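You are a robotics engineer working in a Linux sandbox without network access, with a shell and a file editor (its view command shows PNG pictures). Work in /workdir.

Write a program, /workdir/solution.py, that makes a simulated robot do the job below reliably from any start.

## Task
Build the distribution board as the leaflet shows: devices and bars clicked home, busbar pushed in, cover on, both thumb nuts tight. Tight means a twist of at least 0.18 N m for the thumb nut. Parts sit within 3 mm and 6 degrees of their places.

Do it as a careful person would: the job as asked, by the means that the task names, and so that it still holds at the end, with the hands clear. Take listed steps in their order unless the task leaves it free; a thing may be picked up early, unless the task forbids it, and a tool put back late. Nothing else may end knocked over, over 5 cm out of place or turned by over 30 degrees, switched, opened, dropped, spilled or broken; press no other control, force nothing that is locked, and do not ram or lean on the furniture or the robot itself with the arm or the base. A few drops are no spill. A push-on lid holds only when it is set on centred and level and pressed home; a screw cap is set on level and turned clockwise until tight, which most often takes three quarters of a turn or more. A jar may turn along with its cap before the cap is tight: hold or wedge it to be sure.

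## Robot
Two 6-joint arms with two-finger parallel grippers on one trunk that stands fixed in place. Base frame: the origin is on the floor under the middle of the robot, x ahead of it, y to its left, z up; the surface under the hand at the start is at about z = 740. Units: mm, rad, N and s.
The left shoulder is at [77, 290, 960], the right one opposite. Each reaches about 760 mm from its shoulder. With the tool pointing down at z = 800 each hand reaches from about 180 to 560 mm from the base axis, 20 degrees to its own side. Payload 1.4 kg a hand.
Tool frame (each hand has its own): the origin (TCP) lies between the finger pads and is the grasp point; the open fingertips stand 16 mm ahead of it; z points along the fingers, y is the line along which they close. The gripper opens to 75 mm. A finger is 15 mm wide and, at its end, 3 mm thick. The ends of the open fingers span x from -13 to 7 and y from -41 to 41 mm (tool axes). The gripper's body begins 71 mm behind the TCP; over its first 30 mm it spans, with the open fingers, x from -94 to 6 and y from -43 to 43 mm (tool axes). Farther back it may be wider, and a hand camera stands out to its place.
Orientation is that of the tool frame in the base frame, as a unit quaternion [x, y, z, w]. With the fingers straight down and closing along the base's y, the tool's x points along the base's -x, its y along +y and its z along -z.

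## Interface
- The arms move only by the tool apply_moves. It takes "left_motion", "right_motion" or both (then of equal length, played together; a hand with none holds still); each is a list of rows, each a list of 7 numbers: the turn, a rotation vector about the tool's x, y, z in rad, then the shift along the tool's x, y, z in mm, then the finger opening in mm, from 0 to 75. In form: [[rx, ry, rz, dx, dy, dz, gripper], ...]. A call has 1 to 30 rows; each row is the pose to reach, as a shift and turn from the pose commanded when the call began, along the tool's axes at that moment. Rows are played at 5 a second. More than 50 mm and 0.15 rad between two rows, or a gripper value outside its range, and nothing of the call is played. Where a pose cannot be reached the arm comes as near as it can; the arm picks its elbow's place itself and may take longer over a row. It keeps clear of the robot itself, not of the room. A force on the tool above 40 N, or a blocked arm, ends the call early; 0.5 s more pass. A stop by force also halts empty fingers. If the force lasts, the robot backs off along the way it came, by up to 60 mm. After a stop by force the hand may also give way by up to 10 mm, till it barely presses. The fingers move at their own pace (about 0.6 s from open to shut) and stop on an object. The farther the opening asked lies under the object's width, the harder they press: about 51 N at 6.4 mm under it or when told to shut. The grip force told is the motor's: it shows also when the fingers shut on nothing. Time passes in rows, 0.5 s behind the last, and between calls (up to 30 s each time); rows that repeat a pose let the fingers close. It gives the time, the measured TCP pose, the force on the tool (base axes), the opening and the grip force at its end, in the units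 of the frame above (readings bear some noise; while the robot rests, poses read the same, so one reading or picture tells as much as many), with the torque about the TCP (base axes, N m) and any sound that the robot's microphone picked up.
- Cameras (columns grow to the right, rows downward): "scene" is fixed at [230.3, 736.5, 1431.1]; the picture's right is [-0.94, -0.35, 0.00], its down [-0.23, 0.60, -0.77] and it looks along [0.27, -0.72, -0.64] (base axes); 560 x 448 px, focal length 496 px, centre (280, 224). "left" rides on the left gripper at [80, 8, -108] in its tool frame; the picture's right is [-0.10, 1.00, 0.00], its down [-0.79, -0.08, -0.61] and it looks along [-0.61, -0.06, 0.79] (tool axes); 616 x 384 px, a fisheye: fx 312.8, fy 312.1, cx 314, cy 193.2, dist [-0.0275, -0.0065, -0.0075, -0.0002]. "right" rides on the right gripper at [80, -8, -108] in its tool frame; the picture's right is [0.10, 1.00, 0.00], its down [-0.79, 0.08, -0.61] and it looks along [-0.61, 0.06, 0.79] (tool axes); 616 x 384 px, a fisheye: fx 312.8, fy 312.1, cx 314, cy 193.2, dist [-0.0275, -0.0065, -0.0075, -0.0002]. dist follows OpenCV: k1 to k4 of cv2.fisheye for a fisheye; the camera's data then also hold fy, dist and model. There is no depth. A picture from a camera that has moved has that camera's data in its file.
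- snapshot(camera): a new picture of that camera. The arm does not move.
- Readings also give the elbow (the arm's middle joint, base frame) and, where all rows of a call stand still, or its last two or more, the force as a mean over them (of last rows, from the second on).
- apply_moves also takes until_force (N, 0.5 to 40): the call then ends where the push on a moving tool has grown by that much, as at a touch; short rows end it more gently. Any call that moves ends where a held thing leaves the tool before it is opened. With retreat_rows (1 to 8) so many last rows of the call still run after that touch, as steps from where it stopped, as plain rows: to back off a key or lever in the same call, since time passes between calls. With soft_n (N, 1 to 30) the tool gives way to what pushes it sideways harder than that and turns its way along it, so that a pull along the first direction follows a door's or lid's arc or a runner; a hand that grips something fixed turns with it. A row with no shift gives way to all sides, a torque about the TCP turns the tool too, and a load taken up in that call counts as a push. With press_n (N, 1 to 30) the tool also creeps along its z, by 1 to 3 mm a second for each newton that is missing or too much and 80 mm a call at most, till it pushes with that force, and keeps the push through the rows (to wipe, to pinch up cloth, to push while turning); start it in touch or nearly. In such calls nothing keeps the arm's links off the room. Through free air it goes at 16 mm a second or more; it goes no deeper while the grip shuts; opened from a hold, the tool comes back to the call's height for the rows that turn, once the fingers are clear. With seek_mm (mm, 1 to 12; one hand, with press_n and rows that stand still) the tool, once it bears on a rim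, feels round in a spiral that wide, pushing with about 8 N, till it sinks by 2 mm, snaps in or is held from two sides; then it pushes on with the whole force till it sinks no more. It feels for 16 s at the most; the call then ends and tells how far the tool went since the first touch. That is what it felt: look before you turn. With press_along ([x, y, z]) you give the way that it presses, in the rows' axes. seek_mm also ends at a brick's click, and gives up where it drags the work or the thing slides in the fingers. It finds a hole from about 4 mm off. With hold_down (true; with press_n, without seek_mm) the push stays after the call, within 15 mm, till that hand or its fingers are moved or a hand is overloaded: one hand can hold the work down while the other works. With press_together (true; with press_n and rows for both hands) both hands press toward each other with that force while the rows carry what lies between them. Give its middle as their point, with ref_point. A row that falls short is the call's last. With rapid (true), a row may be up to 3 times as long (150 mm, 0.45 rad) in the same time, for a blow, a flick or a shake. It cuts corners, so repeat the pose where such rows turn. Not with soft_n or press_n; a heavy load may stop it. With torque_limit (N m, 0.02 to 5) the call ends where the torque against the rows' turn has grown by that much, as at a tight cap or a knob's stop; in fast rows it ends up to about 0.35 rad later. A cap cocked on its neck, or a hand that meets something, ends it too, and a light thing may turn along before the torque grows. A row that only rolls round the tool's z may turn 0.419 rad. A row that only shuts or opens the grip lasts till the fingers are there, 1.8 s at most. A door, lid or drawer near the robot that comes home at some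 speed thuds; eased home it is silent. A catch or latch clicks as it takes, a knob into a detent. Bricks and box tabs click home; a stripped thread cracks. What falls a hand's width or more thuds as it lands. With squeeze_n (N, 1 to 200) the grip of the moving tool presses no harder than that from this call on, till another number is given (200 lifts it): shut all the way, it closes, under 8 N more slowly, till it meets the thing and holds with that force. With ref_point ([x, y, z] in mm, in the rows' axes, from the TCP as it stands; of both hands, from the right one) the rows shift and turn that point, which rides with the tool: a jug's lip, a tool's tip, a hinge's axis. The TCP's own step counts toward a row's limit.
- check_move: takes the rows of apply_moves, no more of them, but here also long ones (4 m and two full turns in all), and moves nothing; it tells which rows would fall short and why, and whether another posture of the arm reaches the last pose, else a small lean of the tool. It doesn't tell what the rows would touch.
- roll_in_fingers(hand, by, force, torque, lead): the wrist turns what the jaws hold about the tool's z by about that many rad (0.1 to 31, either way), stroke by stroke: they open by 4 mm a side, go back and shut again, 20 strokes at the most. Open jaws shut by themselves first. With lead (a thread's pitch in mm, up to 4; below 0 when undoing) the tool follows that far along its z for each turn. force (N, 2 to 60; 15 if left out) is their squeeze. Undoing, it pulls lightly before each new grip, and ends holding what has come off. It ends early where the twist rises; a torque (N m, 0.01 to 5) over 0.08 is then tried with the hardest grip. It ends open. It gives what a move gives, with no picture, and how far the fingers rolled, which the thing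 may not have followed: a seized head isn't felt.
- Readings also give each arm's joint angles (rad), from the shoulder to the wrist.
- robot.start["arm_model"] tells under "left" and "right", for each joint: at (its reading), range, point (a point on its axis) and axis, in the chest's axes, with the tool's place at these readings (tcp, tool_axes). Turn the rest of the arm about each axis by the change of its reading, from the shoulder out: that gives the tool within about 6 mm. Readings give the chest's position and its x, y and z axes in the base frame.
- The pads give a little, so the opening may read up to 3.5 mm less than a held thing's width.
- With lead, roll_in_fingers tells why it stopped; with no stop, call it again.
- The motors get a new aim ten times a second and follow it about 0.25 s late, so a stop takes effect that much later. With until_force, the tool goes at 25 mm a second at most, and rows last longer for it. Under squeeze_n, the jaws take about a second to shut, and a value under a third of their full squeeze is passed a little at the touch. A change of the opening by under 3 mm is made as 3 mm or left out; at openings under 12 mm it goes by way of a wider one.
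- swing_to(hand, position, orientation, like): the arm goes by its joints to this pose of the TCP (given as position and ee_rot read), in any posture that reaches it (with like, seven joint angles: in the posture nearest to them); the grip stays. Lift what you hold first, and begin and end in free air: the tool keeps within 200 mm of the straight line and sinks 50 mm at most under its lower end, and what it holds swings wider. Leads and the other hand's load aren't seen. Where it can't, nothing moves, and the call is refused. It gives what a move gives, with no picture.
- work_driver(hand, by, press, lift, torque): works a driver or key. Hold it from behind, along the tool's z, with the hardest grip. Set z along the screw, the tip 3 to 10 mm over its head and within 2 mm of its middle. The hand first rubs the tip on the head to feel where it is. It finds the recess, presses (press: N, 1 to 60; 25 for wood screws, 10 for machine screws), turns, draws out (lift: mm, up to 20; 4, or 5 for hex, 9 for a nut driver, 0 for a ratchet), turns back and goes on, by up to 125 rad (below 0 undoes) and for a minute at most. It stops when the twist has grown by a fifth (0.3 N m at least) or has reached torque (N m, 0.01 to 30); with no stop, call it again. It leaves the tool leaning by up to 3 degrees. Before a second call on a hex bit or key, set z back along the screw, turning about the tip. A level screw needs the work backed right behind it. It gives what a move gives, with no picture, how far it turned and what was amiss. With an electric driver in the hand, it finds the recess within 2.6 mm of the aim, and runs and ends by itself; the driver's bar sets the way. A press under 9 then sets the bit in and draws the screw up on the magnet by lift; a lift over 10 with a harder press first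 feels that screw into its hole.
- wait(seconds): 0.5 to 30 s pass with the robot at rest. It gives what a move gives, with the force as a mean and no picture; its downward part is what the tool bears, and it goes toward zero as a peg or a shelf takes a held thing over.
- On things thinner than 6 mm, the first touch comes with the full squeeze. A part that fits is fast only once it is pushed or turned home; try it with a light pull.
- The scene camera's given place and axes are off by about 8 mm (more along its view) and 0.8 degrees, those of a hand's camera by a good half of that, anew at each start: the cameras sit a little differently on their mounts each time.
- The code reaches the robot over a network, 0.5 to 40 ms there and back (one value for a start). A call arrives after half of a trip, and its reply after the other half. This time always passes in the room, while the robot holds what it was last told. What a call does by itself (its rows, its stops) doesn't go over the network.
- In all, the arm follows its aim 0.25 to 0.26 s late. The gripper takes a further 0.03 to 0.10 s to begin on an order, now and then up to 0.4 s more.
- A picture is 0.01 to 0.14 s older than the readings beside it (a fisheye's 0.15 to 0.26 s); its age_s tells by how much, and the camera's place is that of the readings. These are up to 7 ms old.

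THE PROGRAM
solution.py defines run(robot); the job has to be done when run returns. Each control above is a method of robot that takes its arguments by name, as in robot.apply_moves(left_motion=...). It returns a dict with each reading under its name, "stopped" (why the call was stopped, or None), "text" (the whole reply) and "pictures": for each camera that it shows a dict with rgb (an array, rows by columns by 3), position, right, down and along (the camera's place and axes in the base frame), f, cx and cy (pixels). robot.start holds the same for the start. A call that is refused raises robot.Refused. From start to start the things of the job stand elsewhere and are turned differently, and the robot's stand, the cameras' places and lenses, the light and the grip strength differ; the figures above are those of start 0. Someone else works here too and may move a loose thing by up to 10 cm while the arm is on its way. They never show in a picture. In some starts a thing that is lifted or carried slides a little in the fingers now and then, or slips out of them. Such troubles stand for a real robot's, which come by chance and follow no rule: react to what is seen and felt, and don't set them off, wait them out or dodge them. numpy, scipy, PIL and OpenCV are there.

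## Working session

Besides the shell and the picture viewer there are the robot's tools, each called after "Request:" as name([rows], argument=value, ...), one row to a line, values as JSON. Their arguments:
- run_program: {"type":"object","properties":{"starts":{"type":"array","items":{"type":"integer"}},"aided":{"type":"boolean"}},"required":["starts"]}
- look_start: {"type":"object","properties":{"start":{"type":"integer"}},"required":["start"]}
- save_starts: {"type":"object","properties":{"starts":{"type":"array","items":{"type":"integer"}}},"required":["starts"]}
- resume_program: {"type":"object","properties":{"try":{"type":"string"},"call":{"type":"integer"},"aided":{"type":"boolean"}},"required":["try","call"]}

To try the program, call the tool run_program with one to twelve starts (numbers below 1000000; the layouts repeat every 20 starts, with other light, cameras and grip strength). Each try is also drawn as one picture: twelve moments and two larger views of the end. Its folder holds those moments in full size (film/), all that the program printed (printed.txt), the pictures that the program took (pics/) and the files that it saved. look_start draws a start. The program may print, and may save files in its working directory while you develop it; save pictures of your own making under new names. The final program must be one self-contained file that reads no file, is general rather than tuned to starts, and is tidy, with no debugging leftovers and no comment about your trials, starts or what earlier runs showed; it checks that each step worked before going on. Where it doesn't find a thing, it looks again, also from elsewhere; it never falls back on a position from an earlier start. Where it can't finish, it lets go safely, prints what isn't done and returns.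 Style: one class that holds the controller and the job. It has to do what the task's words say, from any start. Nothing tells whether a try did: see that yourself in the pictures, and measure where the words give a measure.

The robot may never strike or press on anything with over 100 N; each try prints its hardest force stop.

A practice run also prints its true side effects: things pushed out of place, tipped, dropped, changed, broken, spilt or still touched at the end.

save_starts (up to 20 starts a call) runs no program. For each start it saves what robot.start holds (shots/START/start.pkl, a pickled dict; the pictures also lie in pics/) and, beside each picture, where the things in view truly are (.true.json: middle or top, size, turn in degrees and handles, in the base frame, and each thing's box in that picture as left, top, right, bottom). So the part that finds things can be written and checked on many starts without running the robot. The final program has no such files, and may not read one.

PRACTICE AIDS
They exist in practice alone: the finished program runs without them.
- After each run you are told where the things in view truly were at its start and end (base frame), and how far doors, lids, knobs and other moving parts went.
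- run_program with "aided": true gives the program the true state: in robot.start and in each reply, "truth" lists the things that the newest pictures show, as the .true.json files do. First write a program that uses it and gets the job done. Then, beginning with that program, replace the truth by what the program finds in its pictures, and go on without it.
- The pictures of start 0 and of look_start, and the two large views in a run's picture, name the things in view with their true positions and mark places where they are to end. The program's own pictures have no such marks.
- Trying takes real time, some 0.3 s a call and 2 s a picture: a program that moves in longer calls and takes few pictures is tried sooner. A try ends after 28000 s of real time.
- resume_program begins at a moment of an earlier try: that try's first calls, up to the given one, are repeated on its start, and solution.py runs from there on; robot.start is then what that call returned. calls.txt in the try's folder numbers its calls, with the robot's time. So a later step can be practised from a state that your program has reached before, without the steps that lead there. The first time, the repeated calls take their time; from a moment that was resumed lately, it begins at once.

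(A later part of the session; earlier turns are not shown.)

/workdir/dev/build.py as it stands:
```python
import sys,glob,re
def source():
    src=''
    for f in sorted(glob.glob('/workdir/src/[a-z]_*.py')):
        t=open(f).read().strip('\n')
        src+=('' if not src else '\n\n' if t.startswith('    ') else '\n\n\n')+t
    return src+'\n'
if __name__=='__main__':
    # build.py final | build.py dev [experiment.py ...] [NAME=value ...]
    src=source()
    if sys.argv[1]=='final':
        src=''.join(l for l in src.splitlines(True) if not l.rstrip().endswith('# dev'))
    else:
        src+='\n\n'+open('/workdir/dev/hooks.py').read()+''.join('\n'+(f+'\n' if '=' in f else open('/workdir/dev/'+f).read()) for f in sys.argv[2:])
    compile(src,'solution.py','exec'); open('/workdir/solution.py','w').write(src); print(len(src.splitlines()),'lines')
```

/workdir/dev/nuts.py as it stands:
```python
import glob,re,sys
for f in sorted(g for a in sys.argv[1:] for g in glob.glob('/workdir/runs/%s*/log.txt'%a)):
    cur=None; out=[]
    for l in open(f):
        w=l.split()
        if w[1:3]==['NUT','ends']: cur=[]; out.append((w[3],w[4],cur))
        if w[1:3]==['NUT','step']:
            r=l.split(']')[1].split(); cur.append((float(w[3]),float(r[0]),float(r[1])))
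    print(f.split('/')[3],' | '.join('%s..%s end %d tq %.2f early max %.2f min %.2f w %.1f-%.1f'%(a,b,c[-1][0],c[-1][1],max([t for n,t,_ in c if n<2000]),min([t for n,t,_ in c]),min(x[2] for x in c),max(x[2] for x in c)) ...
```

Request:
run_program(starts=[371,372,373,374,375,376,377,379,380,381,382,385])

```text
start 371: the program ran to its end; ended at 2033 s after 1544 calls; force stops 0; side effects: none; picture: runs/051_start371/film.png
truly, at the start (base frame, mm): comb busbar middle [661.0, -84.0, 747.0], turned 91.0 degrees; board cover middle [656.0, -487.0, 751.0], turned 0.0 degrees; main switch middle [533.0, 364.0, 758.0], turned 118.0 degrees; earth leakage breaker middle [709.0, 340.0, 758.0], turned -179.0 degrees; circuit breaker middle [627.0, 269.0, 777.0], turned -92.0 degrees; circuit breaker middle [604.0, 161.0, 777.0], turned -82.0 degrees; circuit breaker middle [480.0, 153.0, 777.0], turned -99.0 degrees; circuit breaker middle [369.0, 209.0, 777.0], turned -91.0 degrees; circuit breaker middle [473.0, 219.0, 777.0], turned -93.0 degrees; circuit breaker middle [529.0, 278.0, 777.0], turned -104.0 degrees; arrester socket middle [418.0, -82.0, 749.0], turned -168.0 degrees; end stop middle [385.0, 62.0, 745.0], turned 62.0 degrees; arrester cartridge middle [456.0, -323.0, 747.0], turned 5.0 degrees; neutral bar middle [629.0, -267.0, 747.0], turned -156.0 degrees; earth bar middle [292.0, 120.0, 747.0], turned -91.0 degrees; thumb nut middle [347.0, -200.0, 746.0], turned 179.0 degrees
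truly, at the end (base frame, mm): comb busbar middle [498.0, -95.0, 776.0], turned -90.0 degrees; board cover middle [546.0, -81.0, 809.0], turned -90.0 degrees; main switch middle [545.0, 6.0, 788.0], turned -90.0 degrees; earth leakage breaker middle [545.0, -30.0, 788.0], turned -90.0 degrees; circuit breaker middle [545.0, -57.0, 788.0], turned -90.0 degrees; circuit breaker middle [545.0, -111.0, 788.0], turned -90.0 degrees; circuit breaker middle [545.0, -93.0, 788.0], turned -90.0 degrees; circuit breaker middle [545.0, -75.0, 788.0], turned -90.0 degrees; circuit breaker middle [545.0, -129.0, 788.0], turned -89.0 degrees; circuit breaker middle [545.0, -147.0, 788.0], turned -89.0 degrees; arrester socket middle [545.0, -165.0, 782.0], turned -90.0 degrees; end stop middle [545.0, -179.0, 768.0], turned 90.0 degrees; arrester cartridge middle [545.0, -165.0, 813.0], turned -90.0 degrees; thumb nut middle [545.0, 52.0, 807.0], turned 176.0 degrees; thumb nut middle [545.0, -212.0, 807.0], turned -31.0 degrees

start 372: the program ran to its end; ended at 1754 s after 1278 calls; force stops 0; side effects: none; picture: runs/051_start372/film.png
truly, at the start (base frame, mm): comb busbar middle [638.0, -38.0, 747.0], turned -99.0 degrees; board cover middle [619.0, -477.0, 751.0], turned -13.0 degrees; main switch middle [670.0, 149.0, 758.0], turned -36.0 degrees; earth leakage breaker middle [548.0, 127.0, 777.0], turned -85.0 degrees; circuit breaker middle [441.0, 268.0, 777.0], turned -82.0 degrees; circuit breaker middle [495.0, 73.0, 777.0], turned -96.0 degrees; circuit breaker middle [451.0, 127.0, 777.0], turned -97.0 degrees; circuit breaker middle [347.0, 188.0, 777.0], turned -92.0 degrees; circuit breaker middle [439.0, 186.0, 777.0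], turned -60.0 degrees; circuit breaker middle [630.0, 63.0, 777.0], turned -76.0 degrees; arrester socket middle [366.0, -186.0, 749.0], turned 108.0 degrees; end stop middle [634.0, -284.0, 745.0], turned 118.0 degrees; arrester cartridge middle [363.0, -98.0, 747.0], turned 3.0 degrees; neutral bar middle [626.0, -196.0, 747.0], turned 59.0 degrees; earth bar middle [302.0, -46.0, 747.0], turned -173.0 degrees; thumb nut middle [568.0, -334.0, 746.0], turned 52.0 degrees
truly, at the end (base frame, mm): comb busbar middle [448.0, -142.0, 776.0], turned -90.0 degrees; board cover middle [496.0, -131.0, 809.0], turned -90.0 degrees; main switch middle [495.0, -44.0, 788.0], turned -90.0 degrees; earth leakage breaker middle [495.0, -80.0, 788.0], turned -90.0 degrees; circuit breaker middle [495.0, -107.0, 788.0], turned -90.0 degrees; circuit breaker middle [495.0, -125.0, 788.0], turned -90.0 degrees; circuit breaker middle [495.0, -143.0, 788.0], turned -90.0 degrees; circuit breaker middle [495.0, -161.0, 788.0], turned -90.0 degrees; circuit breaker middle [495.0, -179.0, 788.0], turned -90.0 degrees; circuit breaker middle [495.0, -197.0, 788.0], turned -90.0 degrees; arrester socket middle [495.0, -215.0, 782.0], turned -90.0 degrees; end stop middle [495.0, -229.0, 768.0], turned -90.0 degrees; arrester cartridge middle [495.0, -215.0, 813.0], turned -91.0 degrees; earth bar middle [559.0, -185.0, 759.0], turned -90.0 degrees; thumb nut middle [495.0, -262.0, 807.0], turned 3.0 degrees; thumb nut middle [495.0, 2.0, 807.0], turned 124.0 degrees

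start 373: the program ran to its end; ended at 1656 s after 1298 calls; force stops 0; side effects: none; picture: runs/051_start373/film.png
truly, at the start (base frame, mm): comb busbar middle [616.0, 151.0, 747.0], turned 108.0 degrees; board cover middle [638.0, -362.0, 751.0], turned 159.0 degrees; main switch middle [298.0, -68.0, 758.0], turned -31.0 degrees; earth leakage breaker middle [481.0, 505.0, 758.0], turned 81.0 degrees; circuit breaker middle [612.0, 381.0, 777.0], turned -90.0 degrees; circuit breaker middle [522.0, 244.0, 777.0], turned -87.0 degrees; circuit breaker middle [318.0, 151.0, 777.0], turned -114.0 degrees; circuit breaker middle [499.0, 412.0, 777.0], turned -105.0 degrees; circuit breaker middle [408.0, 259.0, 777.0], turned -55.0 degrees; circuit breaker middle [440.0, 331.0, 777.0], turned -111.0 degrees; arrester socket middle [338.0, 48.0, 749.0], turned -34.0 degrees; end stop middle [611.0, -184.0, 745.0], turned -112.0 degrees; arrester cartridge middle [293.0, -243.0, 747.0], turned -177.0 degrees; neutral bar middle [490.0, -223.0, 747.0], turned -3.0 degrees; earth bar middle [601.0, 308.0, 747.0], turned 180.0 degrees; thumb nut middle [267.0, -157.0, 746.0], turned -124.0 degrees
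truly, at the end (base frame, mm): comb busbar middle [448.0, 7.0, 776.0], turned -90.0 degrees; board cover middle [495.0, 21.0, 809.0], turned -90.0 degrees; main switch middle [495.0, 106.0, 788.0], turned -89.0 degrees; earth leakage breaker middle [495.0, 70.0, 788.0], turned -90.0 degrees; circuit breaker middle [495.0, 43.0, 788.0], turned -90.0 degrees; circuit breaker middle [495.0, 25.0, 788.0], turned -90.0 degrees; circuit breaker middle [495.0, 7.0, 788.0], turned -90.0 degrees; circuit breaker middle [495.0, -11.0, 788.0], turned -89.0 degrees; circuit breaker middle [495.0, -29.0, 788.0], turned -90.0 degrees; circuit breaker middle [495.0, -47.0, 788.0], turned -90.0 degrees; arrester socket middle [495.0, -65.0, 782.0], turned -90.0 degrees; end stop middle [495.0, -79.0, 768.0], turned -90.0 degrees; arrester cartridge middle [495.0, -66.0, 813.0], turned -90.0 degrees; thumb nut middle [495.0, 152.0, 807.0], turned -143.0 degrees; thumb nut middle [495.0, -112.0, 807.0], turned -169.0 degrees

start 374: the program ran to its end; ended at 1808 s after 1367 calls; force stops 0; side effects: none; picture: runs/051_start374/film.png
truly, at the start (base frame, mm): comb busbar middle [668.0, 24.0, 747.0], turned 93.0 degrees; board cover middle [456.0, -391.0, 751.0], turned 6.0 degrees; main switch middle [649.0, 227.0, 758.0], turned 17.0 degrees; earth leakage breaker middle [465.0, 508.0, 758.0], turned 62.0 degrees; circuit breaker middle [660.0, 337.0, 777.0], turned -89.0 degrees; circuit breaker middle [512.0, 229.0, 777.0], turned -68.0 degrees; circuit breaker middle [330.0, 249.0, 777.0], turned -106.0 degrees; circuit breaker middle [552.0, 401.0, 777.0], turned -124.0 degrees; circuit breaker middle [464.0, 308.0, 777.0], turned -86.0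 degrees; circuit breaker middle [542.0, 347.0, 777.0], turned -89.0 degrees; arrester socket middle [304.0, -7.0, 749.0], turned -88.0 degrees; end stop middle [387.0, -84.0, 745.0], turned -177.0 degrees; arrester cartridge middle [460.0, -254.0, 747.0], turned 131.0 degrees; neutral bar middle [317.0, -156.0, 747.0], turned 29.0 degrees; earth bar middle [385.0, 76.0, 747.0], turned 85.0 degrees; thumb nut middle [276.0, -96.0, 746.0], turned -130.0 degrees
truly, at the end (base frame, mm): comb busbar middle [448.0, 7.0, 776.0], turned -90.0 degrees; board cover middle [495.0, 21.0, 809.0], turned -90.0 degrees; main switch middle [495.0, 106.0, 788.0], turned -90.0 degrees; earth leakage breaker middle [495.0, 70.0, 788.0], turned -90.0 degrees; circuit breaker middle [495.0, 43.0, 788.0], turned -91.0 degrees; circuit breaker middle [495.0, -11.0, 788.0], turned -90.0 degrees; circuit breaker middle [495.0, -47.0, 788.0], turned -90.0 degrees; circuit breaker middle [495.0, 25.0, 788.0], turned -90.0 degrees; circuit breaker middle [495.0, -29.0, 788.0], turned -90.0 degrees; circuit breaker middle [495.0, 7.0, 788.0], turned -90.0 degrees; arrester socket middle [495.0, -65.0, 782.0], turned -90.0 degrees; end stop middle [495.0, -79.0, 768.0], turned -90.0 degrees; arrester cartridge middle [495.0, -66.0, 813.0], turned -90.0 degrees; thumb nut middle [495.0, 152.0, 807.0], turned -124.0 degrees; thumb nut middle [495.0, -112.0, 807.0], turned -144.0 degrees; folded orange t-shirt middle [-33.0, 739.0, 769.0], turned 1.0 degrees

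start 375: the program ran to its end; ended at 1688 s after 1312 calls; force stops 0; side effects: none; picture: runs/051_start375/film.png
truly, at the start (base frame, mm): comb busbar middle [619.0, 12.0, 747.0], turned 91.0 degrees; board cover middle [539.0, -370.0, 751.0], turned -152.0 degrees; main switch middle [345.0, 327.0, 758.0], turned -80.0 degrees; earth leakage breaker middle [330.0, 115.0, 758.0], turned -87.0 degrees; circuit breaker middle [593.0, 419.0, 777.0], turned -73.0 degrees; circuit breaker middle [560.0, 242.0, 777.0], turned -89.0 degrees; circuit breaker middle [366.0, 226.0, 777.0], turned -112.0 degrees; circuit breaker middle [391.0, 409.0, 777.0], turned -71.0 degrees; circuit breaker middle [510.0, 280.0, 777.0], turned -88.0 degrees; circuit breaker middle [455.0, 341.0, 777.0], turned -109.0 degrees; arrester socket middle [289.0, -74.0, 749.0], turned -80.0 degrees; end stop middle [456.0, -186.0, 745.0], turned 38.0 degrees; arrester cartridge middle [665.0, -19.0, 747.0], turned 174.0 degrees; neutral bar middle [360.0, 19.0, 747.0], turned -101.0 degrees; earth bar middle [483.0, 427.0, 747.0], turned -129.0 degrees; thumb nut middle [708.0, -181.0, 746.0], turned 163.0 degrees
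truly, at the end (base frame, mm): comb busbar middle [448.0, 5.0, 776.0], turned -90.0 degrees; board cover middle [496.0, 19.0, 809.0], turned -90.0 degrees; main switch middle [495.0, 106.0, 788.0], turned -90.0 degrees; earth leakage breaker middle [495.0, 70.0, 788.0], turned -90.0 degrees; circuit breaker middle [495.0, 43.0, 788.0], turned -90.0 degrees; circuit breaker middle [495.0, 25.0, 788.0], turned -90.0 degrees; circuit breaker middle [495.0, -47.0, 788.0], turned -90.0 degrees; circuit breaker middle [495.0, -11.0, 788.0], turned -90.0 degrees; circuit breaker middle [495.0, -29.0, 788.0], turned -90.0 degrees; circuit breaker middle [495.0, 7.0, 788.0], turned -90.0 degrees; arrester socket middle [495.0, -65.0, 782.0], turned -90.0 degrees; end stop middle [495.0, -79.0, 768.0], turned -90.0 degrees; arrester cartridge middle [495.0, -65.0, 813.0], turned -90.0 degrees; thumb nut middle [495.0, -112.0, 807.0], turned 178.0 degrees; thumb nut middle [495.0, 152.0, 807.0], turned 152.0 degrees; folded orange t-shirt middle [-33.0, 739.0, 769.0], turned 1.0 degrees

start 376: the program ran to its end; ended at 1896 s after 1415 calls; force stops 0; side effects: none; picture: runs/051_start376/film.png
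truly, at the start (base frame, mm): comb busbar middle [639.0, -4.0, 747.0], turned 95.0 degrees; board cover middle [676.0, -373.0, 751.0], turned 179.0 degrees; main switch middle [482.0, 407.0, 758.0], turned 59.0 degrees; earth leakage breaker middle [739.0, 217.0, 758.0], turned -2.0 degrees; circuit breaker middle [652.0, 315.0, 777.0], turned -70.0 degrees; circuit breaker middle [608.0, 182.0, 777.0], turned -109.0 degrees; circuit breaker middle [540.0, 231.0, 777.0], turned -93.0 degrees; circuit breaker middle [391.0, 233.0, 777.0], turned -97.0 degrees; circuit breaker middle [388.0, 301.0, 777.0], turned -73.0 degrees; circuit breaker middle [508.0, 291.0, 777.0], turned -80.0 degrees; arrester socket middle [596.0, -229.0, 749.0], turned -5.0 degrees; end stop middle [219.0, -119.0, 745.0], turned 112.0 degrees; arrester cartridge middle [369.0, -55.0, 747.0], turned -174.0 degrees; neutral bar middle [349.0, -322.0, 747.0], turned 139.0 degrees; earth bar middle [377.0, 9.0, 747.0], turned 98.0 degrees; thumb nut middle [486.0, -352.0, 746.0], turned 120.0 degrees
truly, at the end (base frame, mm): comb busbar middle [448.0, -45.0, 776.0], turned -90.0 degrees; board cover middle [495.0, -31.0, 809.0], turned -90.0 degrees; main switch middle [495.0, 56.0, 788.0], turned -90.0 degrees; earth leakage breaker middle [495.0, 20.0, 788.0], turned -90.0 degrees; circuit breaker middle [495.0, -7.0, 788.0], turned -90.0 degrees; circuit breaker middle [495.0, -61.0, 788.0], turned -90.0 degrees; circuit breaker middle [495.0, -43.0, 788.0], turned -90.0 degrees; circuit breaker middle [495.0, -25.0, 788.0], turned -90.0 degrees; circuit breaker middle [495.0, -79.0, 788.0], turned -90.0 degrees; circuit breaker middle [495.0, -97.0, 788.0], turned -90.0 degrees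; arrester socket middle [495.0, -115.0, 782.0], turned -90.0 degrees; arrester cartridge middle [495.0, -115.0, 813.0], turned -90.0 degrees; thumb nut middle [495.0, -162.0, 807.0], turned 119.0 degrees; thumb nut middle [495.0, 102.0, 807.0], turned -176.0 degrees

start 377: the program ran to its end; ended at 1839 s after 1418 calls; force stops 0; side effects: none; picture: runs/051_start377/film.png
truly, at the start (base frame, mm): comb busbar middle [647.0, -52.0, 747.0], turned 88.0 degrees; board cover middle [629.0, -413.0, 751.0], turned -174.0 degrees; main switch middle [339.0, 234.0, 758.0], turned 60.0 degrees; earth leakage breaker middle [328.0, 106.0, 758.0], turned -50.0 degrees; circuit breaker middle [543.0, 230.0, 777.0], turned -111.0 degrees; circuit breaker middle [469.0, 162.0, 777.0], turned -92.0 degrees; circuit breaker middle [447.0, 230.0, 777.0], turned -90.0 degrees; circuit breaker middle [438.0, 328.0, 777.0], turned -78.0 degrees; circuit breaker middle [447.0, 280.0, 777.0], turned -90.0 degrees; circuit breaker middle [575.0, 295.0, 777.0], turned -106.0 degrees; arrester socket middle [318.0, -155.0, 749.0], turned -67.0 degrees; end stop middle [494.0, -248.0, 745.0], turned 147.0 degrees; arrester cartridge middle [429.0, -305.0, 747.0], turned 82.0 degrees; neutral bar middle [578.0, -241.0, 747.0], turned 17.0 degrees; earth bar middle [602.0, 154.0, 747.0], turned -45.0 degrees; thumb nut middle [332.0, -25.0, 746.0], turned 106.0 degrees
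truly, at the end (base frame, mm): comb busbar middle [448.0, -43.0, 776.0], turned -90.0 degrees; board cover middle [495.0, -29.0, 809.0], turned -91.0 degrees; main switch middle [495.0, 56.0, 788.0], turned -90.0 degrees; earth leakage breaker middle [495.0, 20.0, 788.0], turned -90.0 degrees; circuit breaker middle [495.0, -7.0, 788.0], turned -90.0 degrees; circuit breaker middle [495.0, -25.0, 788.0], turned -90.0 degrees; circuit breaker middle [495.0, -43.0, 788.0], turned -91.0 degrees; circuit breaker middle [495.0, -61.0, 788.0], turned -90.0 degrees; circuit breaker middle [495.0, -79.0, 788.0], turned -90.0 degrees; circuit breaker middle [495.0, -97.0, 788.0], turned -90.0 degrees; arrester socket middle [495.0, -115.0, 782.0], turned -90.0 degrees; end stop middle [495.0, -129.0, 768.0], turned -90.0 degrees; arrester cartridge middle [495.0, -115.0, 812.0], turned -90.0 degrees; thumb nut middle [495.0, 102.0, 807.0], turned 125.0 degrees; thumb nut middle [495.0, -162.0, 807.0], turned -149.0 degrees

start 379: the program ran to its end; ended at 1676 s after 1258 calls; force stops 0; side effects: none; picture: runs/051_start379/film.png
truly, at the start (base frame, mm): comb busbar middle [357.0, -91.0, 747.0], turned 136.0 degrees; board cover middle [443.0, -417.0, 751.0], turned -2.0 degrees; main switch middle [320.0, 33.0, 758.0], turned 164.0 degrees; earth leakage breaker middle [641.0, 60.0, 777.0], turned 1.0 degrees; circuit breaker middle [554.0, 227.0, 777.0], turned -112.0 degrees; circuit breaker middle [545.0, 158.0, 777.0], turned -102.0 degrees; circuit breaker middle [444.0, 154.0, 777.0], turned -100.0 degrees; circuit breaker middle [461.0, 359.0, 777.0], turned -126.0 degrees; circuit breaker middle [332.0, 287.0, 777.0],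 turned -116.0 degrees; circuit breaker middle [557.0, 325.0, 777.0], turned -110.0 degrees; arrester socket middle [379.0, -184.0, 749.0], turned -141.0 degrees; end stop middle [271.0, -212.0, 745.0], turned 71.0 degrees; arrester cartridge middle [635.0, -23.0, 747.0], turned 24.0 degrees; neutral bar middle [620.0, -193.0, 747.0], turned 52.0 degrees; earth bar middle [645.0, 344.0, 747.0], turned 99.0 degrees; thumb nut middle [443.0, -270.0, 746.0], turned 32.0 degrees
truly, at the end (base frame, mm): comb busbar middle [448.0, -43.0, 776.0], turned -90.0 degrees; board cover middle [495.0, -31.0, 809.0], turned -91.0 degrees; main switch middle [495.0, 56.0, 788.0], turned -90.0 degrees; earth leakage breaker middle [495.0, 20.0, 788.0], turned -90.0 degrees; circuit breaker middle [495.0, -7.0, 788.0], turned -90.0 degrees; circuit breaker middle [495.0, -25.0, 788.0], turned -90.0 degrees; circuit breaker middle [495.0, -43.0, 788.0], turned -90.0 degrees; circuit breaker middle [495.0, -61.0, 788.0], turned -90.0 degrees; circuit breaker middle [495.0, -79.0, 788.0], turned -90.0 degrees; circuit breaker middle [495.0, -97.0, 788.0], turned -90.0 degrees; arrester socket middle [495.0, -115.0, 782.0], turned -90.0 degrees; arrester cartridge middle [495.0, -115.0, 813.0], turned -91.0 degrees; thumb nut middle [495.0, 102.0, 807.0], turned -131.0 degrees; thumb nut middle [495.0, -162.0, 807.0], turned 78.0 degrees

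start 380: the program ran to its end; ended at 1789 s after 1411 calls; force stops 0; side effects: none; picture: runs/051_start380/film.png
truly, at the start (base frame, mm): comb busbar middle [634.0, -9.0, 747.0], turned -99.0 degrees; board cover middle [593.0, -426.0, 751.0], turned 4.0 degrees; main switch middle [457.0, 382.0, 758.0], turned 11.0 degrees; earth leakage breaker middle [328.0, -39.0, 758.0], turned 179.0 degrees; circuit breaker middle [635.0, 300.0, 777.0], turned -114.0 degrees; circuit breaker middle [533.0, 124.0, 777.0], turned -89.0 degrees; circuit breaker middle [350.0, 192.0, 777.0], turned -97.0 degrees; circuit breaker middle [389.0, 286.0, 777.0], turned -90.0 degrees; circuit breaker middle [349.0, 122.0, 777.0], turned -84.0 degrees; circuit breaker middle [495.0, 176.0, 777.0], turned -61.0 degrees; arrester socket middle [341.0, -409.0, 749.0], turned 178.0 degrees; end stop middle [242.0, -192.0, 745.0], turned -166.0 degrees; arrester cartridge middle [332.0, -146.0, 747.0], turned -19.0 degrees; neutral bar middle [546.0, -283.0, 747.0], turned -140.0 degrees; earth bar middle [624.0, 142.0, 747.0], turned 73.0 degrees; thumb nut middle [386.0, -252.0, 746.0], turned -71.0 degrees
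truly, at the end (base frame, mm): comb busbar middle [448.0, -93.0, 776.0], turned -90.0 degrees; board cover middle [494.0, -81.0, 809.0], turned -90.0 degrees; main switch middle [495.0, 6.0, 788.0], turned -90.0 degrees; earth leakage breaker middle [495.0, -30.0, 788.0], turned -90.0 degrees; circuit breaker middle [495.0, -57.0, 788.0], turned -90.0 degrees; circuit breaker middle [495.0, -75.0, 788.0], turned -90.0 degrees; circuit breaker middle [495.0, -93.0, 788.0], turned -90.0 degrees; circuit breaker middle [495.0, -111.0, 788.0], turned -90.0 degrees; circuit breaker middle [495.0, -129.0, 788.0], turned -90.0 degrees; circuit breaker middle [495.0, -147.0, 788.0], turned -90.0 degrees; arrester socket middle [495.0, -165.0, 782.0], turned -90.0 degrees; arrester cartridge middle [495.0, -165.0, 813.0], turned -90.0 degrees; thumb nut middle [495.0, 52.0, 807.0], turned 90.0 degrees; thumb nut middle [495.0, -212.0, 807.0], turned -70.0 degrees; folded orange t-shirt middle [-33.0, 639.0, 769.0], turned 1.0 degrees; folded orange t-shirt middle [-36.0, 646.0, 749.0], turned -1.0 degrees

start 381: the program ran to its end; ended at 1691 s after 1292 calls; force stops 0; side effects: none; picture: runs/051_start381/film.png
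truly, at the start (base frame, mm): comb busbar middle [292.0, -39.0, 747.0], turned 146.0 degrees; board cover middle [523.0, -412.0, 751.0], turned -160.0 degrees; main switch middle [684.0, 323.0, 758.0], turned -112.0 degrees; earth leakage breaker middle [590.0, 214.0, 777.0], turned -97.0 degrees; circuit breaker middle [552.0, 362.0, 777.0], turned -67.0 degrees; circuit breaker middle [639.0, 74.0, 777.0], turned -110.0 degrees; circuit breaker middle [477.0, 216.0, 777.0], turned -115.0 degrees; circuit breaker middle [340.0, 339.0, 777.0], turned -77.0 degrees; circuit breaker middle [448.0, 305.0, 777.0], turned -68.0 degrees; circuit breaker middle [552.0, 282.0, 777.0], turned -91.0 degrees; arrester socket middle [331.0, 94.0, 749.0], turned 105.0 degrees; end stop middle [591.0, -231.0, 745.0], turned -13.0 degrees; arrester cartridge middle [259.0, -182.0, 747.0], turned 148.0 degrees; neutral bar middle [613.0, -71.0, 747.0], turned -101.0 degrees; earth bar middle [399.0, 212.0, 747.0], turned -84.0 degrees; thumb nut middle [331.0, -239.0, 746.0], turned -105.0 degrees
truly, at the end (base frame, mm): comb busbar middle [448.0, -45.0, 776.0], turned -90.0 degrees; board cover middle [495.0, -29.0, 809.0], turned -91.0 degrees; main switch middle [495.0, 56.0, 788.0], turned -90.0 degrees; earth leakage breaker middle [495.0, 20.0, 788.0], turned -90.0 degrees; circuit breaker middle [495.0, -7.0, 788.0], turned -90.0 degrees; circuit breaker middle [495.0, -61.0, 788.0], turned -90.0 degrees; circuit breaker middle [495.0, -97.0, 788.0], turned -90.0 degrees; circuit breaker middle [495.0, -25.0, 788.0], turned -90.0 degrees; circuit breaker middle [495.0, -79.0, 788.0], turned -90.0 degrees; circuit breaker middle [495.0, -43.0, 788.0], turned -90.0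 degrees; arrester socket middle [495.0, -115.0, 782.0], turned -90.0 degrees; end stop middle [495.0, -129.0, 768.0], turned -90.0 degrees; arrester cartridge middle [495.0, -115.0, 813.0], turned -90.0 degrees; thumb nut middle [495.0, 102.0, 807.0], turned -122.0 degrees; thumb nut middle [495.0, -162.0, 807.0], turned 149.0 degrees; folded orange t-shirt middle [-33.0, 689.0, 769.0], turned 1.0 degrees

start 382: the program ran to its end; ended at 1843 s after 1394 calls; force stops 0; side effects: none; picture: runs/051_start382/film.png
truly, at the start (base frame, mm): comb busbar middle [640.0, -85.0, 747.0], turned -75.0 degrees; board cover middle [512.0, -382.0, 751.0], turned -176.0 degrees; main switch middle [432.0, 163.0, 758.0], turned 87.0 degrees; earth leakage breaker middle [655.0, 171.0, 758.0], turned -87.0 degrees; circuit breaker middle [454.0, 374.0, 777.0], turned -75.0 degrees; circuit breaker middle [561.0, 171.0, 777.0], turned -100.0 degrees; circuit breaker middle [476.0, 236.0, 777.0], turned -91.0 degrees; circuit breaker middle [408.0, 320.0, 777.0], turned -89.0 degrees; circuit breaker middle [448.0, 277.0, 777.0], turned -82.0 degrees; circuit breaker middle [542.0, 289.0, 777.0], turned -120.0 degrees; arrester socket middle [303.0, -28.0, 749.0], turned 45.0 degrees; end stop middle [390.0, -43.0, 745.0], turned 179.0 degrees; arrester cartridge middle [523.0, -269.0, 747.0], turned 41.0 degrees; neutral bar middle [705.0, -264.0, 747.0], turned -26.0 degrees; earth bar middle [226.0, 147.0, 747.0], turned -132.0 degrees; thumb nut middle [625.0, -195.0, 746.0], turned 43.0 degrees
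truly, at the end (base frame, mm): comb busbar middle [448.0, -43.0, 776.0], turned -90.0 degrees; board cover middle [495.0, -30.0, 809.0], turned -91.0 degrees; main switch middle [495.0, 56.0, 788.0], turned -90.0 degrees; earth leakage breaker middle [495.0, 20.0, 788.0], turned -90.0 degrees; circuit breaker middle [495.0, -7.0, 788.0], turned -90.0 degrees; circuit breaker middle [495.0, -25.0, 788.0], turned -90.0 degrees; circuit breaker middle [495.0, -43.0, 788.0], turned -90.0 degrees; circuit breaker middle [495.0, -61.0, 788.0], turned -90.0 degrees; circuit breaker middle [495.0, -79.0, 788.0], turned -90.0 degrees; circuit breaker middle [495.0, -97.0, 788.0], turned -90.0 degrees; arrester socket middle [495.0, -115.0, 782.0], turned -90.0 degrees; end stop middle [495.0, -129.0, 768.0], turned -90.0 degrees; arrester cartridge middle [495.0, -116.0, 814.0], turned -90.0 degrees; thumb nut middle [495.0, -162.0, 807.0], turned 3.0 degrees; thumb nut middle [495.0, 102.0, 807.0], turned 10.0 degrees

start 385: the program ran to its end; ended at 1634 s after 1237 calls; force stops 0; side effects: none; picture: runs/051_start385/film.png
truly, at the start (base frame, mm): comb busbar middle [330.0, -195.0, 747.0], turned -178.0 degrees; board cover middle [550.0, -487.0, 751.0], turned -169.0 degrees; main switch middle [263.0, 238.0, 758.0], turned -148.0 degrees; earth leakage breaker middle [334.0, 378.0, 758.0], turned 95.0 degrees; circuit breaker middle [541.0, 323.0, 777.0], turned -67.0 degrees; circuit breaker middle [496.0, 123.0, 777.0], turned -105.0 degrees; circuit breaker middle [376.0, 164.0, 777.0], turned -58.0 degrees; circuit breaker middle [518.0, 191.0, 777.0], turned -84.0 degrees; circuit breaker middle [437.0, 237.0, 777.0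], turned -105.0 degrees; circuit breaker middle [621.0, 207.0, 777.0], turned -88.0 degrees; arrester socket middle [716.0, -308.0, 749.0], turned 174.0 degrees; end stop middle [313.0, -378.0, 745.0], turned -116.0 degrees; arrester cartridge middle [321.0, -85.0, 747.0], turned 64.0 degrees; neutral bar middle [633.0, 107.0, 747.0], turned 93.0 degrees; earth bar middle [627.0, 283.0, 747.0], turned 86.0 degrees; thumb nut middle [633.0, -180.0, 746.0], turned -66.0 degrees
truly, at the end (base frame, mm): comb busbar middle [448.0, -95.0, 776.0], turned -90.0 degrees; board cover middle [495.0, -81.0, 809.0], turned -90.0 degrees; main switch middle [495.0, 6.0, 788.0], turned -91.0 degrees; earth leakage breaker middle [495.0, -30.0, 788.0], turned -90.0 degrees; circuit breaker middle [495.0, -57.0, 788.0], turned -90.0 degrees; circuit breaker middle [495.0, -111.0, 788.0], turned -90.0 degrees; circuit breaker middle [495.0, -93.0, 788.0], turned -90.0 degrees; circuit breaker middle [495.0, -75.0, 788.0], turned -90.0 degrees; circuit breaker middle [495.0, -129.0, 788.0], turned -90.0 degrees; circuit breaker middle [495.0, -147.0, 788.0], turned -90.0 degrees; arrester socket middle [495.0, -165.0, 782.0], turned -90.0 degrees; arrester cartridge middle [495.0, -165.0, 813.0], turned -91.0 degrees; thumb nut middle [495.0, -212.0, 807.0], turned -111.0 degrees; thumb nut middle [495.0, 52.0, 807.0], turned -55.0 degrees
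```

```bash
cd /workdir && python dev/build.py final && diff solution.py tmp/final_1840.py && echo same && wc -l solution.py && python dev/unused.py | grep -v 'self$'; awk 'length>120' solution.py | wc -l; ls; ls runs 2>/dev/null | tail -5
```

```text
2457 lines
same
2457 solution.py
unused function run
unused function __init__
0
dev
pics
runs
shots
solution.py
src
start0
tmp
051_start379
051_start380
051_start381
051_start382
051_start385
```

```bash
cd /workdir; cat dev/ends.py; cat dev/ev.sh
```

```text
import sys,glob,os,json,numpy as np
from PIL import Image,ImageDraw
run=sys.argv[1]
dirs=sorted(glob.glob('runs/%s_start*'%run))
W,H=462,288
M=Image.new('RGB',(W*3,H*4))
for k,d in enumerate(dirs[:12]):
    ps=sorted([p for p in glob.glob(d+'/pics/*.png') if 'scene' not in p],key=lambda p:int(os.path.basename(p).split('_')[0]))
    im=Image.open(ps[int(sys.argv[2])]).convert('RGB').resize((W,H),Image.LANCZOS)
    ImageDraw.Draw(im).text((4,4),d[-3:],fill=(255,255,0))
    M.paste(im,(k%3*W,k//3*H))
M.save('tmp/ends.png')
#!/bin/bash
# ev.sh run [from] [to] : events only
awk -v a=${2:-0} -v b=${3:-99999} '$1>=a && $1<=b' /workdir/runs/$1/log.txt | grep -E "PLAN|LOST|NONE|pop|EARLY|WONT|FOUND|ODD|HUNT|DRAG|DROP|GONE|PUTBACK|AUDIT|BLOCKED|Error|force on|SHOVE|CHECK " | awk '!($2=="FOUND" && $1<150)' | sed -E 's/ real [0-9]+ cpu [0-9]+//; s/np.float64//g; s/(\.[0-9])[0-9]+/\1/g; s/\.0?([] ])/\1/g; s/ +/ /g; s/\[ /[/g; s/ \]/]/g; s/; the commanded.*//; s/earth leakage breaker/RCD/; s/ breaker//; s/arrester //; s/ skew 0//; s/ rows \[[^]]*\]//; s/ w [0-9.]+ g [0-9.]+//; s/\[\(.*\)\]//; s/right/R/; s/left/L/' | cut -c1-110
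```

```bash
cd /workdir
python dev/ends.py 051 -1; python dev/nuts.py 051 | tail -30; for s in 371 372 373 374 375 376 377 379 380 381 382 385; do echo "== $s"; bash dev/ev.sh 051_start$s | grep -v PLAN | head -8; done; cat dev/bars.py
```

```text
051_start371 30..-60 end 2205 tq 0.55 early max 0.11 min -0.02 w 23.1-23.4 | 150..-75 end 2331 tq 0.64 early max 0.16 min -0.04 w 23.1-24.8
051_start372 35..-55 end 2228 tq 0.57 early max 0.08 min -0.03 w 22.9-24.6 | 115..-110 end 2230 tq 0.55 early max 0.16 min -0.03 w 23.0-24.8
051_start373 125..-100 end 2212 tq 0.61 early max 0.09 min -0.02 w 23.2-23.4 | 105..-120 end 2207 tq 0.53 early max 0.20 min -0.02 w 23.2-23.4
051_start374 80..-100 end 2211 tq 0.54 early max 0.08 min -0.01 w 24.4-24.6 | 70..-110 end 2322 tq 0.59 early max 0.07 min -0.04 w 23.0-24.8
051_start375 85..-95 end 2230 tq 0.58 early max 0.09 min -0.04 w 23.2-24.8 | 105..-120 end 2220 tq 0.58 early max 0.06 min -0.01 w 23.2-24.0
051_start376 75..-105 end 2197 tq 0.53 early max 0.07 min -0.01 w 22.8-23.4 | 55..-125 end 2210 tq 0.55 early max 0.07 min -0.04 w 24.4-24.8
051_start377 85..-140 end 2197 tq 0.54 early max 0.38 min 0.00 w 23.2-23.6 | 100..-125 end 2185 tq 0.52 early max 0.09 min -0.02 w 23.2-24.4
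051_start379 90..-135 end 2228 tq 0.60 early max 0.15 min -0.02 w 23.3-24.8 | 100..-80 end 2382 tq 0.73 early max 0.13 min -0.04 w 23.3-24.1
051_start380 70..-110 end 2205 tq 0.60 early max 0.11 min -0.04 w 23.1-23.7 | 60..-120 end 2200 tq 0.60 early max 0.16 min 0.00 w 23.6-24.8
051_start381 90..-135 end 2221 tq 0.53 early max 0.14 min -0.02 w 23.2-23.2 | 55..-125 end 2203 tq 0.59 early max 0.08 min -0.02 w 22.9-23.2
051_start382 80..-100 end 2340 tq 0.73 early max 0.14 min -0.01 w 23.2-24.5 | 65..-115 end 2214 tq 0.65 early max 0.14 min -0.03 w 23.2-23.4
051_start385 50..-85 end 2212 tq 0.60 early max 0.07 min -0.03 w 23.1-23.3 | 60..-120 end 2192 tq 0.54 early max 0.09 min -0.04 w 23.0-24.1
== 371
154.7 FOUND socket [421.5 -85 748.8] [1 0 0] 0.7 1.1
154.7 FOUND green [485.2 151.1 777.5] [0 0 1] 0.6 0.8
154.7 FOUND busbar [665.9 -89.6 747] [0 0 1] 0.7 0.9
154.7 FOUND black [478.6 216.9 777.5] [0 0 1] 0.6 0.9
154.7 FOUND blue [371.8 208.2 777.5] [0 0 1] 0.6 0.7
154.7 FOUND yellow [632.1 266.2 777.5] [0 0 1] 0.6 0.7
154.7 FOUND green [533.6 276.1 777.5] [0 0 1] 0.6 0.6
154.7 FOUND blue [610.3 157.7 777.5] [0 0 1] 0.6 0.8
== 372
163.7 FOUND socket [377.6 -173.5 748.8] [1 0 0] 0.7 1.1
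163.7 FOUND busbar [643.2 -14.2 747] [0 0 1] 0.7 1.0
163.7 FOUND green [449 144.8 777.5] [0 0 1] 0.6 0.7
163.7 FOUND blue [341.2 201.5 777.5] [0 0 1] 0.6 0.7
163.7 FOUND green [631.4 88.7 777.5] [0 0 1] 0.6 0.7
163.7 FOUND yellow [431.7 286.7 777.5] [0 0 1] 0.6 0.7
163.7 FOUND blue [494.8 91.5 777.5] [0 0 1] 0.6 0.7
163.7 FOUND end stop [650.4 -261.8 744.9] [1 0 0] 0.4 0.6
== 373
157.2 FOUND socket [343.7 49.4 748.8] [1 0 0] 0.7 1.1
157.2 FOUND main switch [303.4 -66.3 757.7] [1 0 0] 0.7 0.9
157.2 FOUND blue [506.8 416.6 777.5] [0 0 1] 0.6 0.7
157.2 FOUND busbar [622.5 152.9 747] [0 0 1] 0.7 0.9
157.2 FOUND black [413.7 261.8 777.5] [0 0 1] 0.6 0.9
157.2 FOUND yellow [620.4 384.7 777.5] [0 0 1] 0.6 0.7
157.2 FOUND green [323.3 153.2 777.5] [0 0 1] 0.7 0.7
157.2 FOUND green [446.7 334.2 777.5] [0 0 1] 0.6 0.7
== 374
172.6 FOUND socket [303.7 -5.2 748.8] [1 0 0] 0.6 1.0
172.6 FOUND main switch [650.6 228.8 757.7] [1 0 0] 0.7 0.9
172.6 FOUND busbar [669.1 24.3 747] [0 0 1] 0.7 0.8
172.6 FOUND green [330 253 777.5] [0 0 1] 0.5 0.6
172.6 FOUND yellow [663.7 338.8 777.5] [0 0 1] 0.5 0.7
172.6 FOUND black [464.9 311.7 777.5] [0 0 1] 0.6 0.9
172.6 FOUND green [543.6 350.1 777.5] [0 0 1] 0.6 0.7
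172.6 FOUND blue [555.5 404.2 777.5] [0 0 1] 0.5 0.7
== 375
170 FOUND socket [283.8 -75.4 748.8] [1 0 0] 0.6 1.1
170 FOUND green [361.4 225 777.5] [0 0 1] 0.6 0.7
170 FOUND busbar [614.7 9.6 747] [0 0 1] 0.6 0.9
170 FOUND yellow [590.7 418.5 777.5] [0 0 1] 0.5 0.7
170 FOUND green [451.8 340.4 777.5] [0 0 1] 0.5 0.8
170 FOUND blue [386.6 409.4 777.5] [0 0 1] 0.5 0.7
170 FOUND blue [556.6 241.3 777.5] [0 0 1] 0.6 0.8
170 FOUND black [506.8 280 777.5] [0 0 1] 0.5 0.9
== 376
171.6 FOUND socket [594.3 -231.4 748.8] [1 0 0] 0.6 1.0
171.6 FOUND black [383.8 302.2 777.5] [0 0 1] 0.6 0.8
171.6 FOUND busbar [636.7 -3.4 747] [0 0 1] 0.6 0.9
171.6 FOUND blue [605.6 183.5 777.5] [0 0 1] 0.6 0.8
171.6 FOUND blue [387.2 234.3 777.5] [0 0 1] 0.6 0.7
171.6 FOUND yellow [650.3 317.6 777.5] [0 0 1] 0.6 0.7
171.6 FOUND green [537.5 232.7 777.5] [0 0 1] 0.6 0.7
171.6 FOUND green [505.1 293.1 777.5] [0 0 1] 0.6 0.7
== 377
170.2 FOUND socket [323.5 -153.4 748.8] [1 0 0] 0.6 1.0
170.2 FOUND yellow [546.8 235.3 777.5] [0 0 1] 0.5 0.7
170.2 FOUND busbar [652 -47.8 747] [0 0 1] 0.6 0.9
170.2 FOUND green [449.3 234.6 777.5] [0 0 1] 0.6 0.8
170.2 FOUND blue [472.4 165.8 777.5] [0 0 1] 0.6 0.8
170.2 FOUND green [577.7 302 777.5] [0 0 1] 0.6 0.7
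170.2 FOUND blue [438.3 333.5 777.5] [0 0 1] 0.6 0.6
170.2 FOUND end stop [500.5 -246.9 744.9] [1 0 0] 0.5 0.4
== 379
150.5 FOUND socket [389.1 -185.1 748.8] [1 0 0] 0.7 1.1
150.5 FOUND black [336.5 288.8 777.5] [0 0 1] 0.6 0.9
150.5 FOUND yellow [560.9 229.7 777.5] [0 0 1] 0.5 0.7
150.5 FOUND green [450.9 155.2 777.5] [0 0 1] 0.6 0.7
150.5 FOUND green [562.9 328.5 777.5] [0 0 1] 0.6 0.8
150.5 FOUND blue [465.1 360.9 777.5] [0 0 1] 0.6 0.8
150.5 FOUND blue [553 160.9 777.5] [0 0 1] 0.6 0.8
150.5 FOUND end stop [281.6 -214.8 744.9] [1 0 0] 0.5 0.6
== 380
149.1 EARLY busbar
474.6 PUTBACK earth bar True
492.6 FOUND earth bar [520.3 -299 750.7] [0 0 1] 0.6 0.3
564 FOUND main switch [478.1 324.7 757.7] [1 0 0] 0.7 0.9
== 381
169.5 FOUND socket [328.2 88.7 748.8] [1 0 0] 0.6 1.0
169.5 FOUND main switch [688.1 310.9 757.7] [1 0 0] 0.7 0.8
169.5 FOUND RCD [591.6 203.5 777.5] [0 0 1] 0.6 0.9
169.5 FOUND black [450.1 297.7 777.5] [0 0 1] 0.6 0.8
169.5 FOUND blue [637.6 62.4 777.5] [0 0 1] 0.6 0.7
169.5 FOUND green [554.1 273.5 777.5] [0 0 1] 0.6 0.5
169.5 FOUND blue [342 333.1 777.5] [0 0 1] 0.6 0.6
169.5 FOUND yellow [556 352.3 777.5] [0 0 1] 0.6 0.7
== 382
175.5 FOUND socket [298.6 -28 748.8] [1 0 0] 0.6 1.0
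175.5 FOUND black [442.4 279.9 777.5] [0 0 1] 0.5 0.8
175.5 FOUND green [470.6 238.8 777.5] [0 0 1] 0.6 0.7
175.5 FOUND busbar [637.4 -84.2 747] [0 0 1] 0.7 1.0
175.5 FOUND yellow [446.7 377.7 777.5] [0 0 1] 0.6 0.7
175.5 FOUND blue [401.3 322.3 777.5] [0 0 1] 0.6 0.7
175.5 FOUND blue [557.2 173.9 777.5] [0 0 1] 0.6 0.7
175.5 FOUND end stop [386 -43.3 744.9] [1 0 0] 0.4 0.5
== 385
154.8 FOUND socket [705.2 -328.8 748.8] [1 0 0] 0.5 1.1
154.8 FOUND blue [515.3 182.3 777.5] [0 0 1] 0.5 0.6
154.8 FOUND busbar [316.3 -200.9 747] [0 0 1] 0.6 0.9
154.8 FOUND green [372.1 158.5 777.5] [0 0 1] 0.6 0.7
154.8 FOUND yellow [543.9 313 777.5] [0 0 1] 0.6 0.7
154.8 FOUND blue [492 113.7 777.5] [0 0 1] 0.6 0.7
154.8 FOUND black [436.1 229.8 777.5] [0 0 1] 0.6 0.9
154.8 FOUND green [620 194 777.5] [0 0 1] 0.6 0.8
import sys,glob,os,json,numpy as np,cv2
from PIL import Image,ImageDraw
run=sys.argv[1]
BY={0:-80,1:None}
ys=dict(zip(map(int,sys.argv[2].split(',')),map(int,sys.argv[3].split(','))))
dirs=sorted(glob.glob('runs/%s_start*'%run))
W,H=462,260
M=Image.new('RGB',(W*3,H*4))
for k,d in enumerate(dirs[:12]):
    s=int(d.split('start')[1]); by=ys[s]-86; bx=545 if s%20==11 else 495
    n=len(open(d+'/calls.txt').readlines())
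    best=None
    for p in glob.glob(d+'/pics/*.json'):
        c=int(os.path.basename(p).split('_')[0])
        if 'scene' in p or not .33*n<c<.72*n: continue
        j=json.load(open(p)); R=np.array([j['right'],j['down'],j['along']]); o=np.array(j['position'])
        P=np.array([[bx+64,by+y,765] for y in(-100,-55,0,55,100)],float); q=(P-o)@R.T
        ang=np.degrees(np.arccos(q[:,2]/np.linalg.norm(q,axis=1)))
        th=np.radians(ang); u=314+312*th*q[:,0]/np.hypot(q[:,0],q[:,1]); v=193+312*th*q[:,1]/np.hypot(q[:,0],q[:,1])
        inside=((u>0)&(u<616)&(v>0)&(v<384)&~((abs(u-314)<(v-120)*.8)&(v>150))).mean()
        slope=(bx+64-o[0])/(o[2]-765)
        sc=inside-max(slope-.3,0)*2-np.linalg.norm(P[2]-o)/1500
        if best is None or sc>best[0]: best=(sc,p,c,n)
    im=Image.open(best[1][:-4]+'png').convert('RGB').resize((W,288),Image.LANCZOS).crop((0,0,W,H))
    ImageDraw.Draw(im).text((4,4),'%d call %d/%d'%(s,best[2],best[3]),fill=(255,255,0))
    M.paste(im,(k%3*W,k//3*H))
M.save('tmp/bars.png')
```

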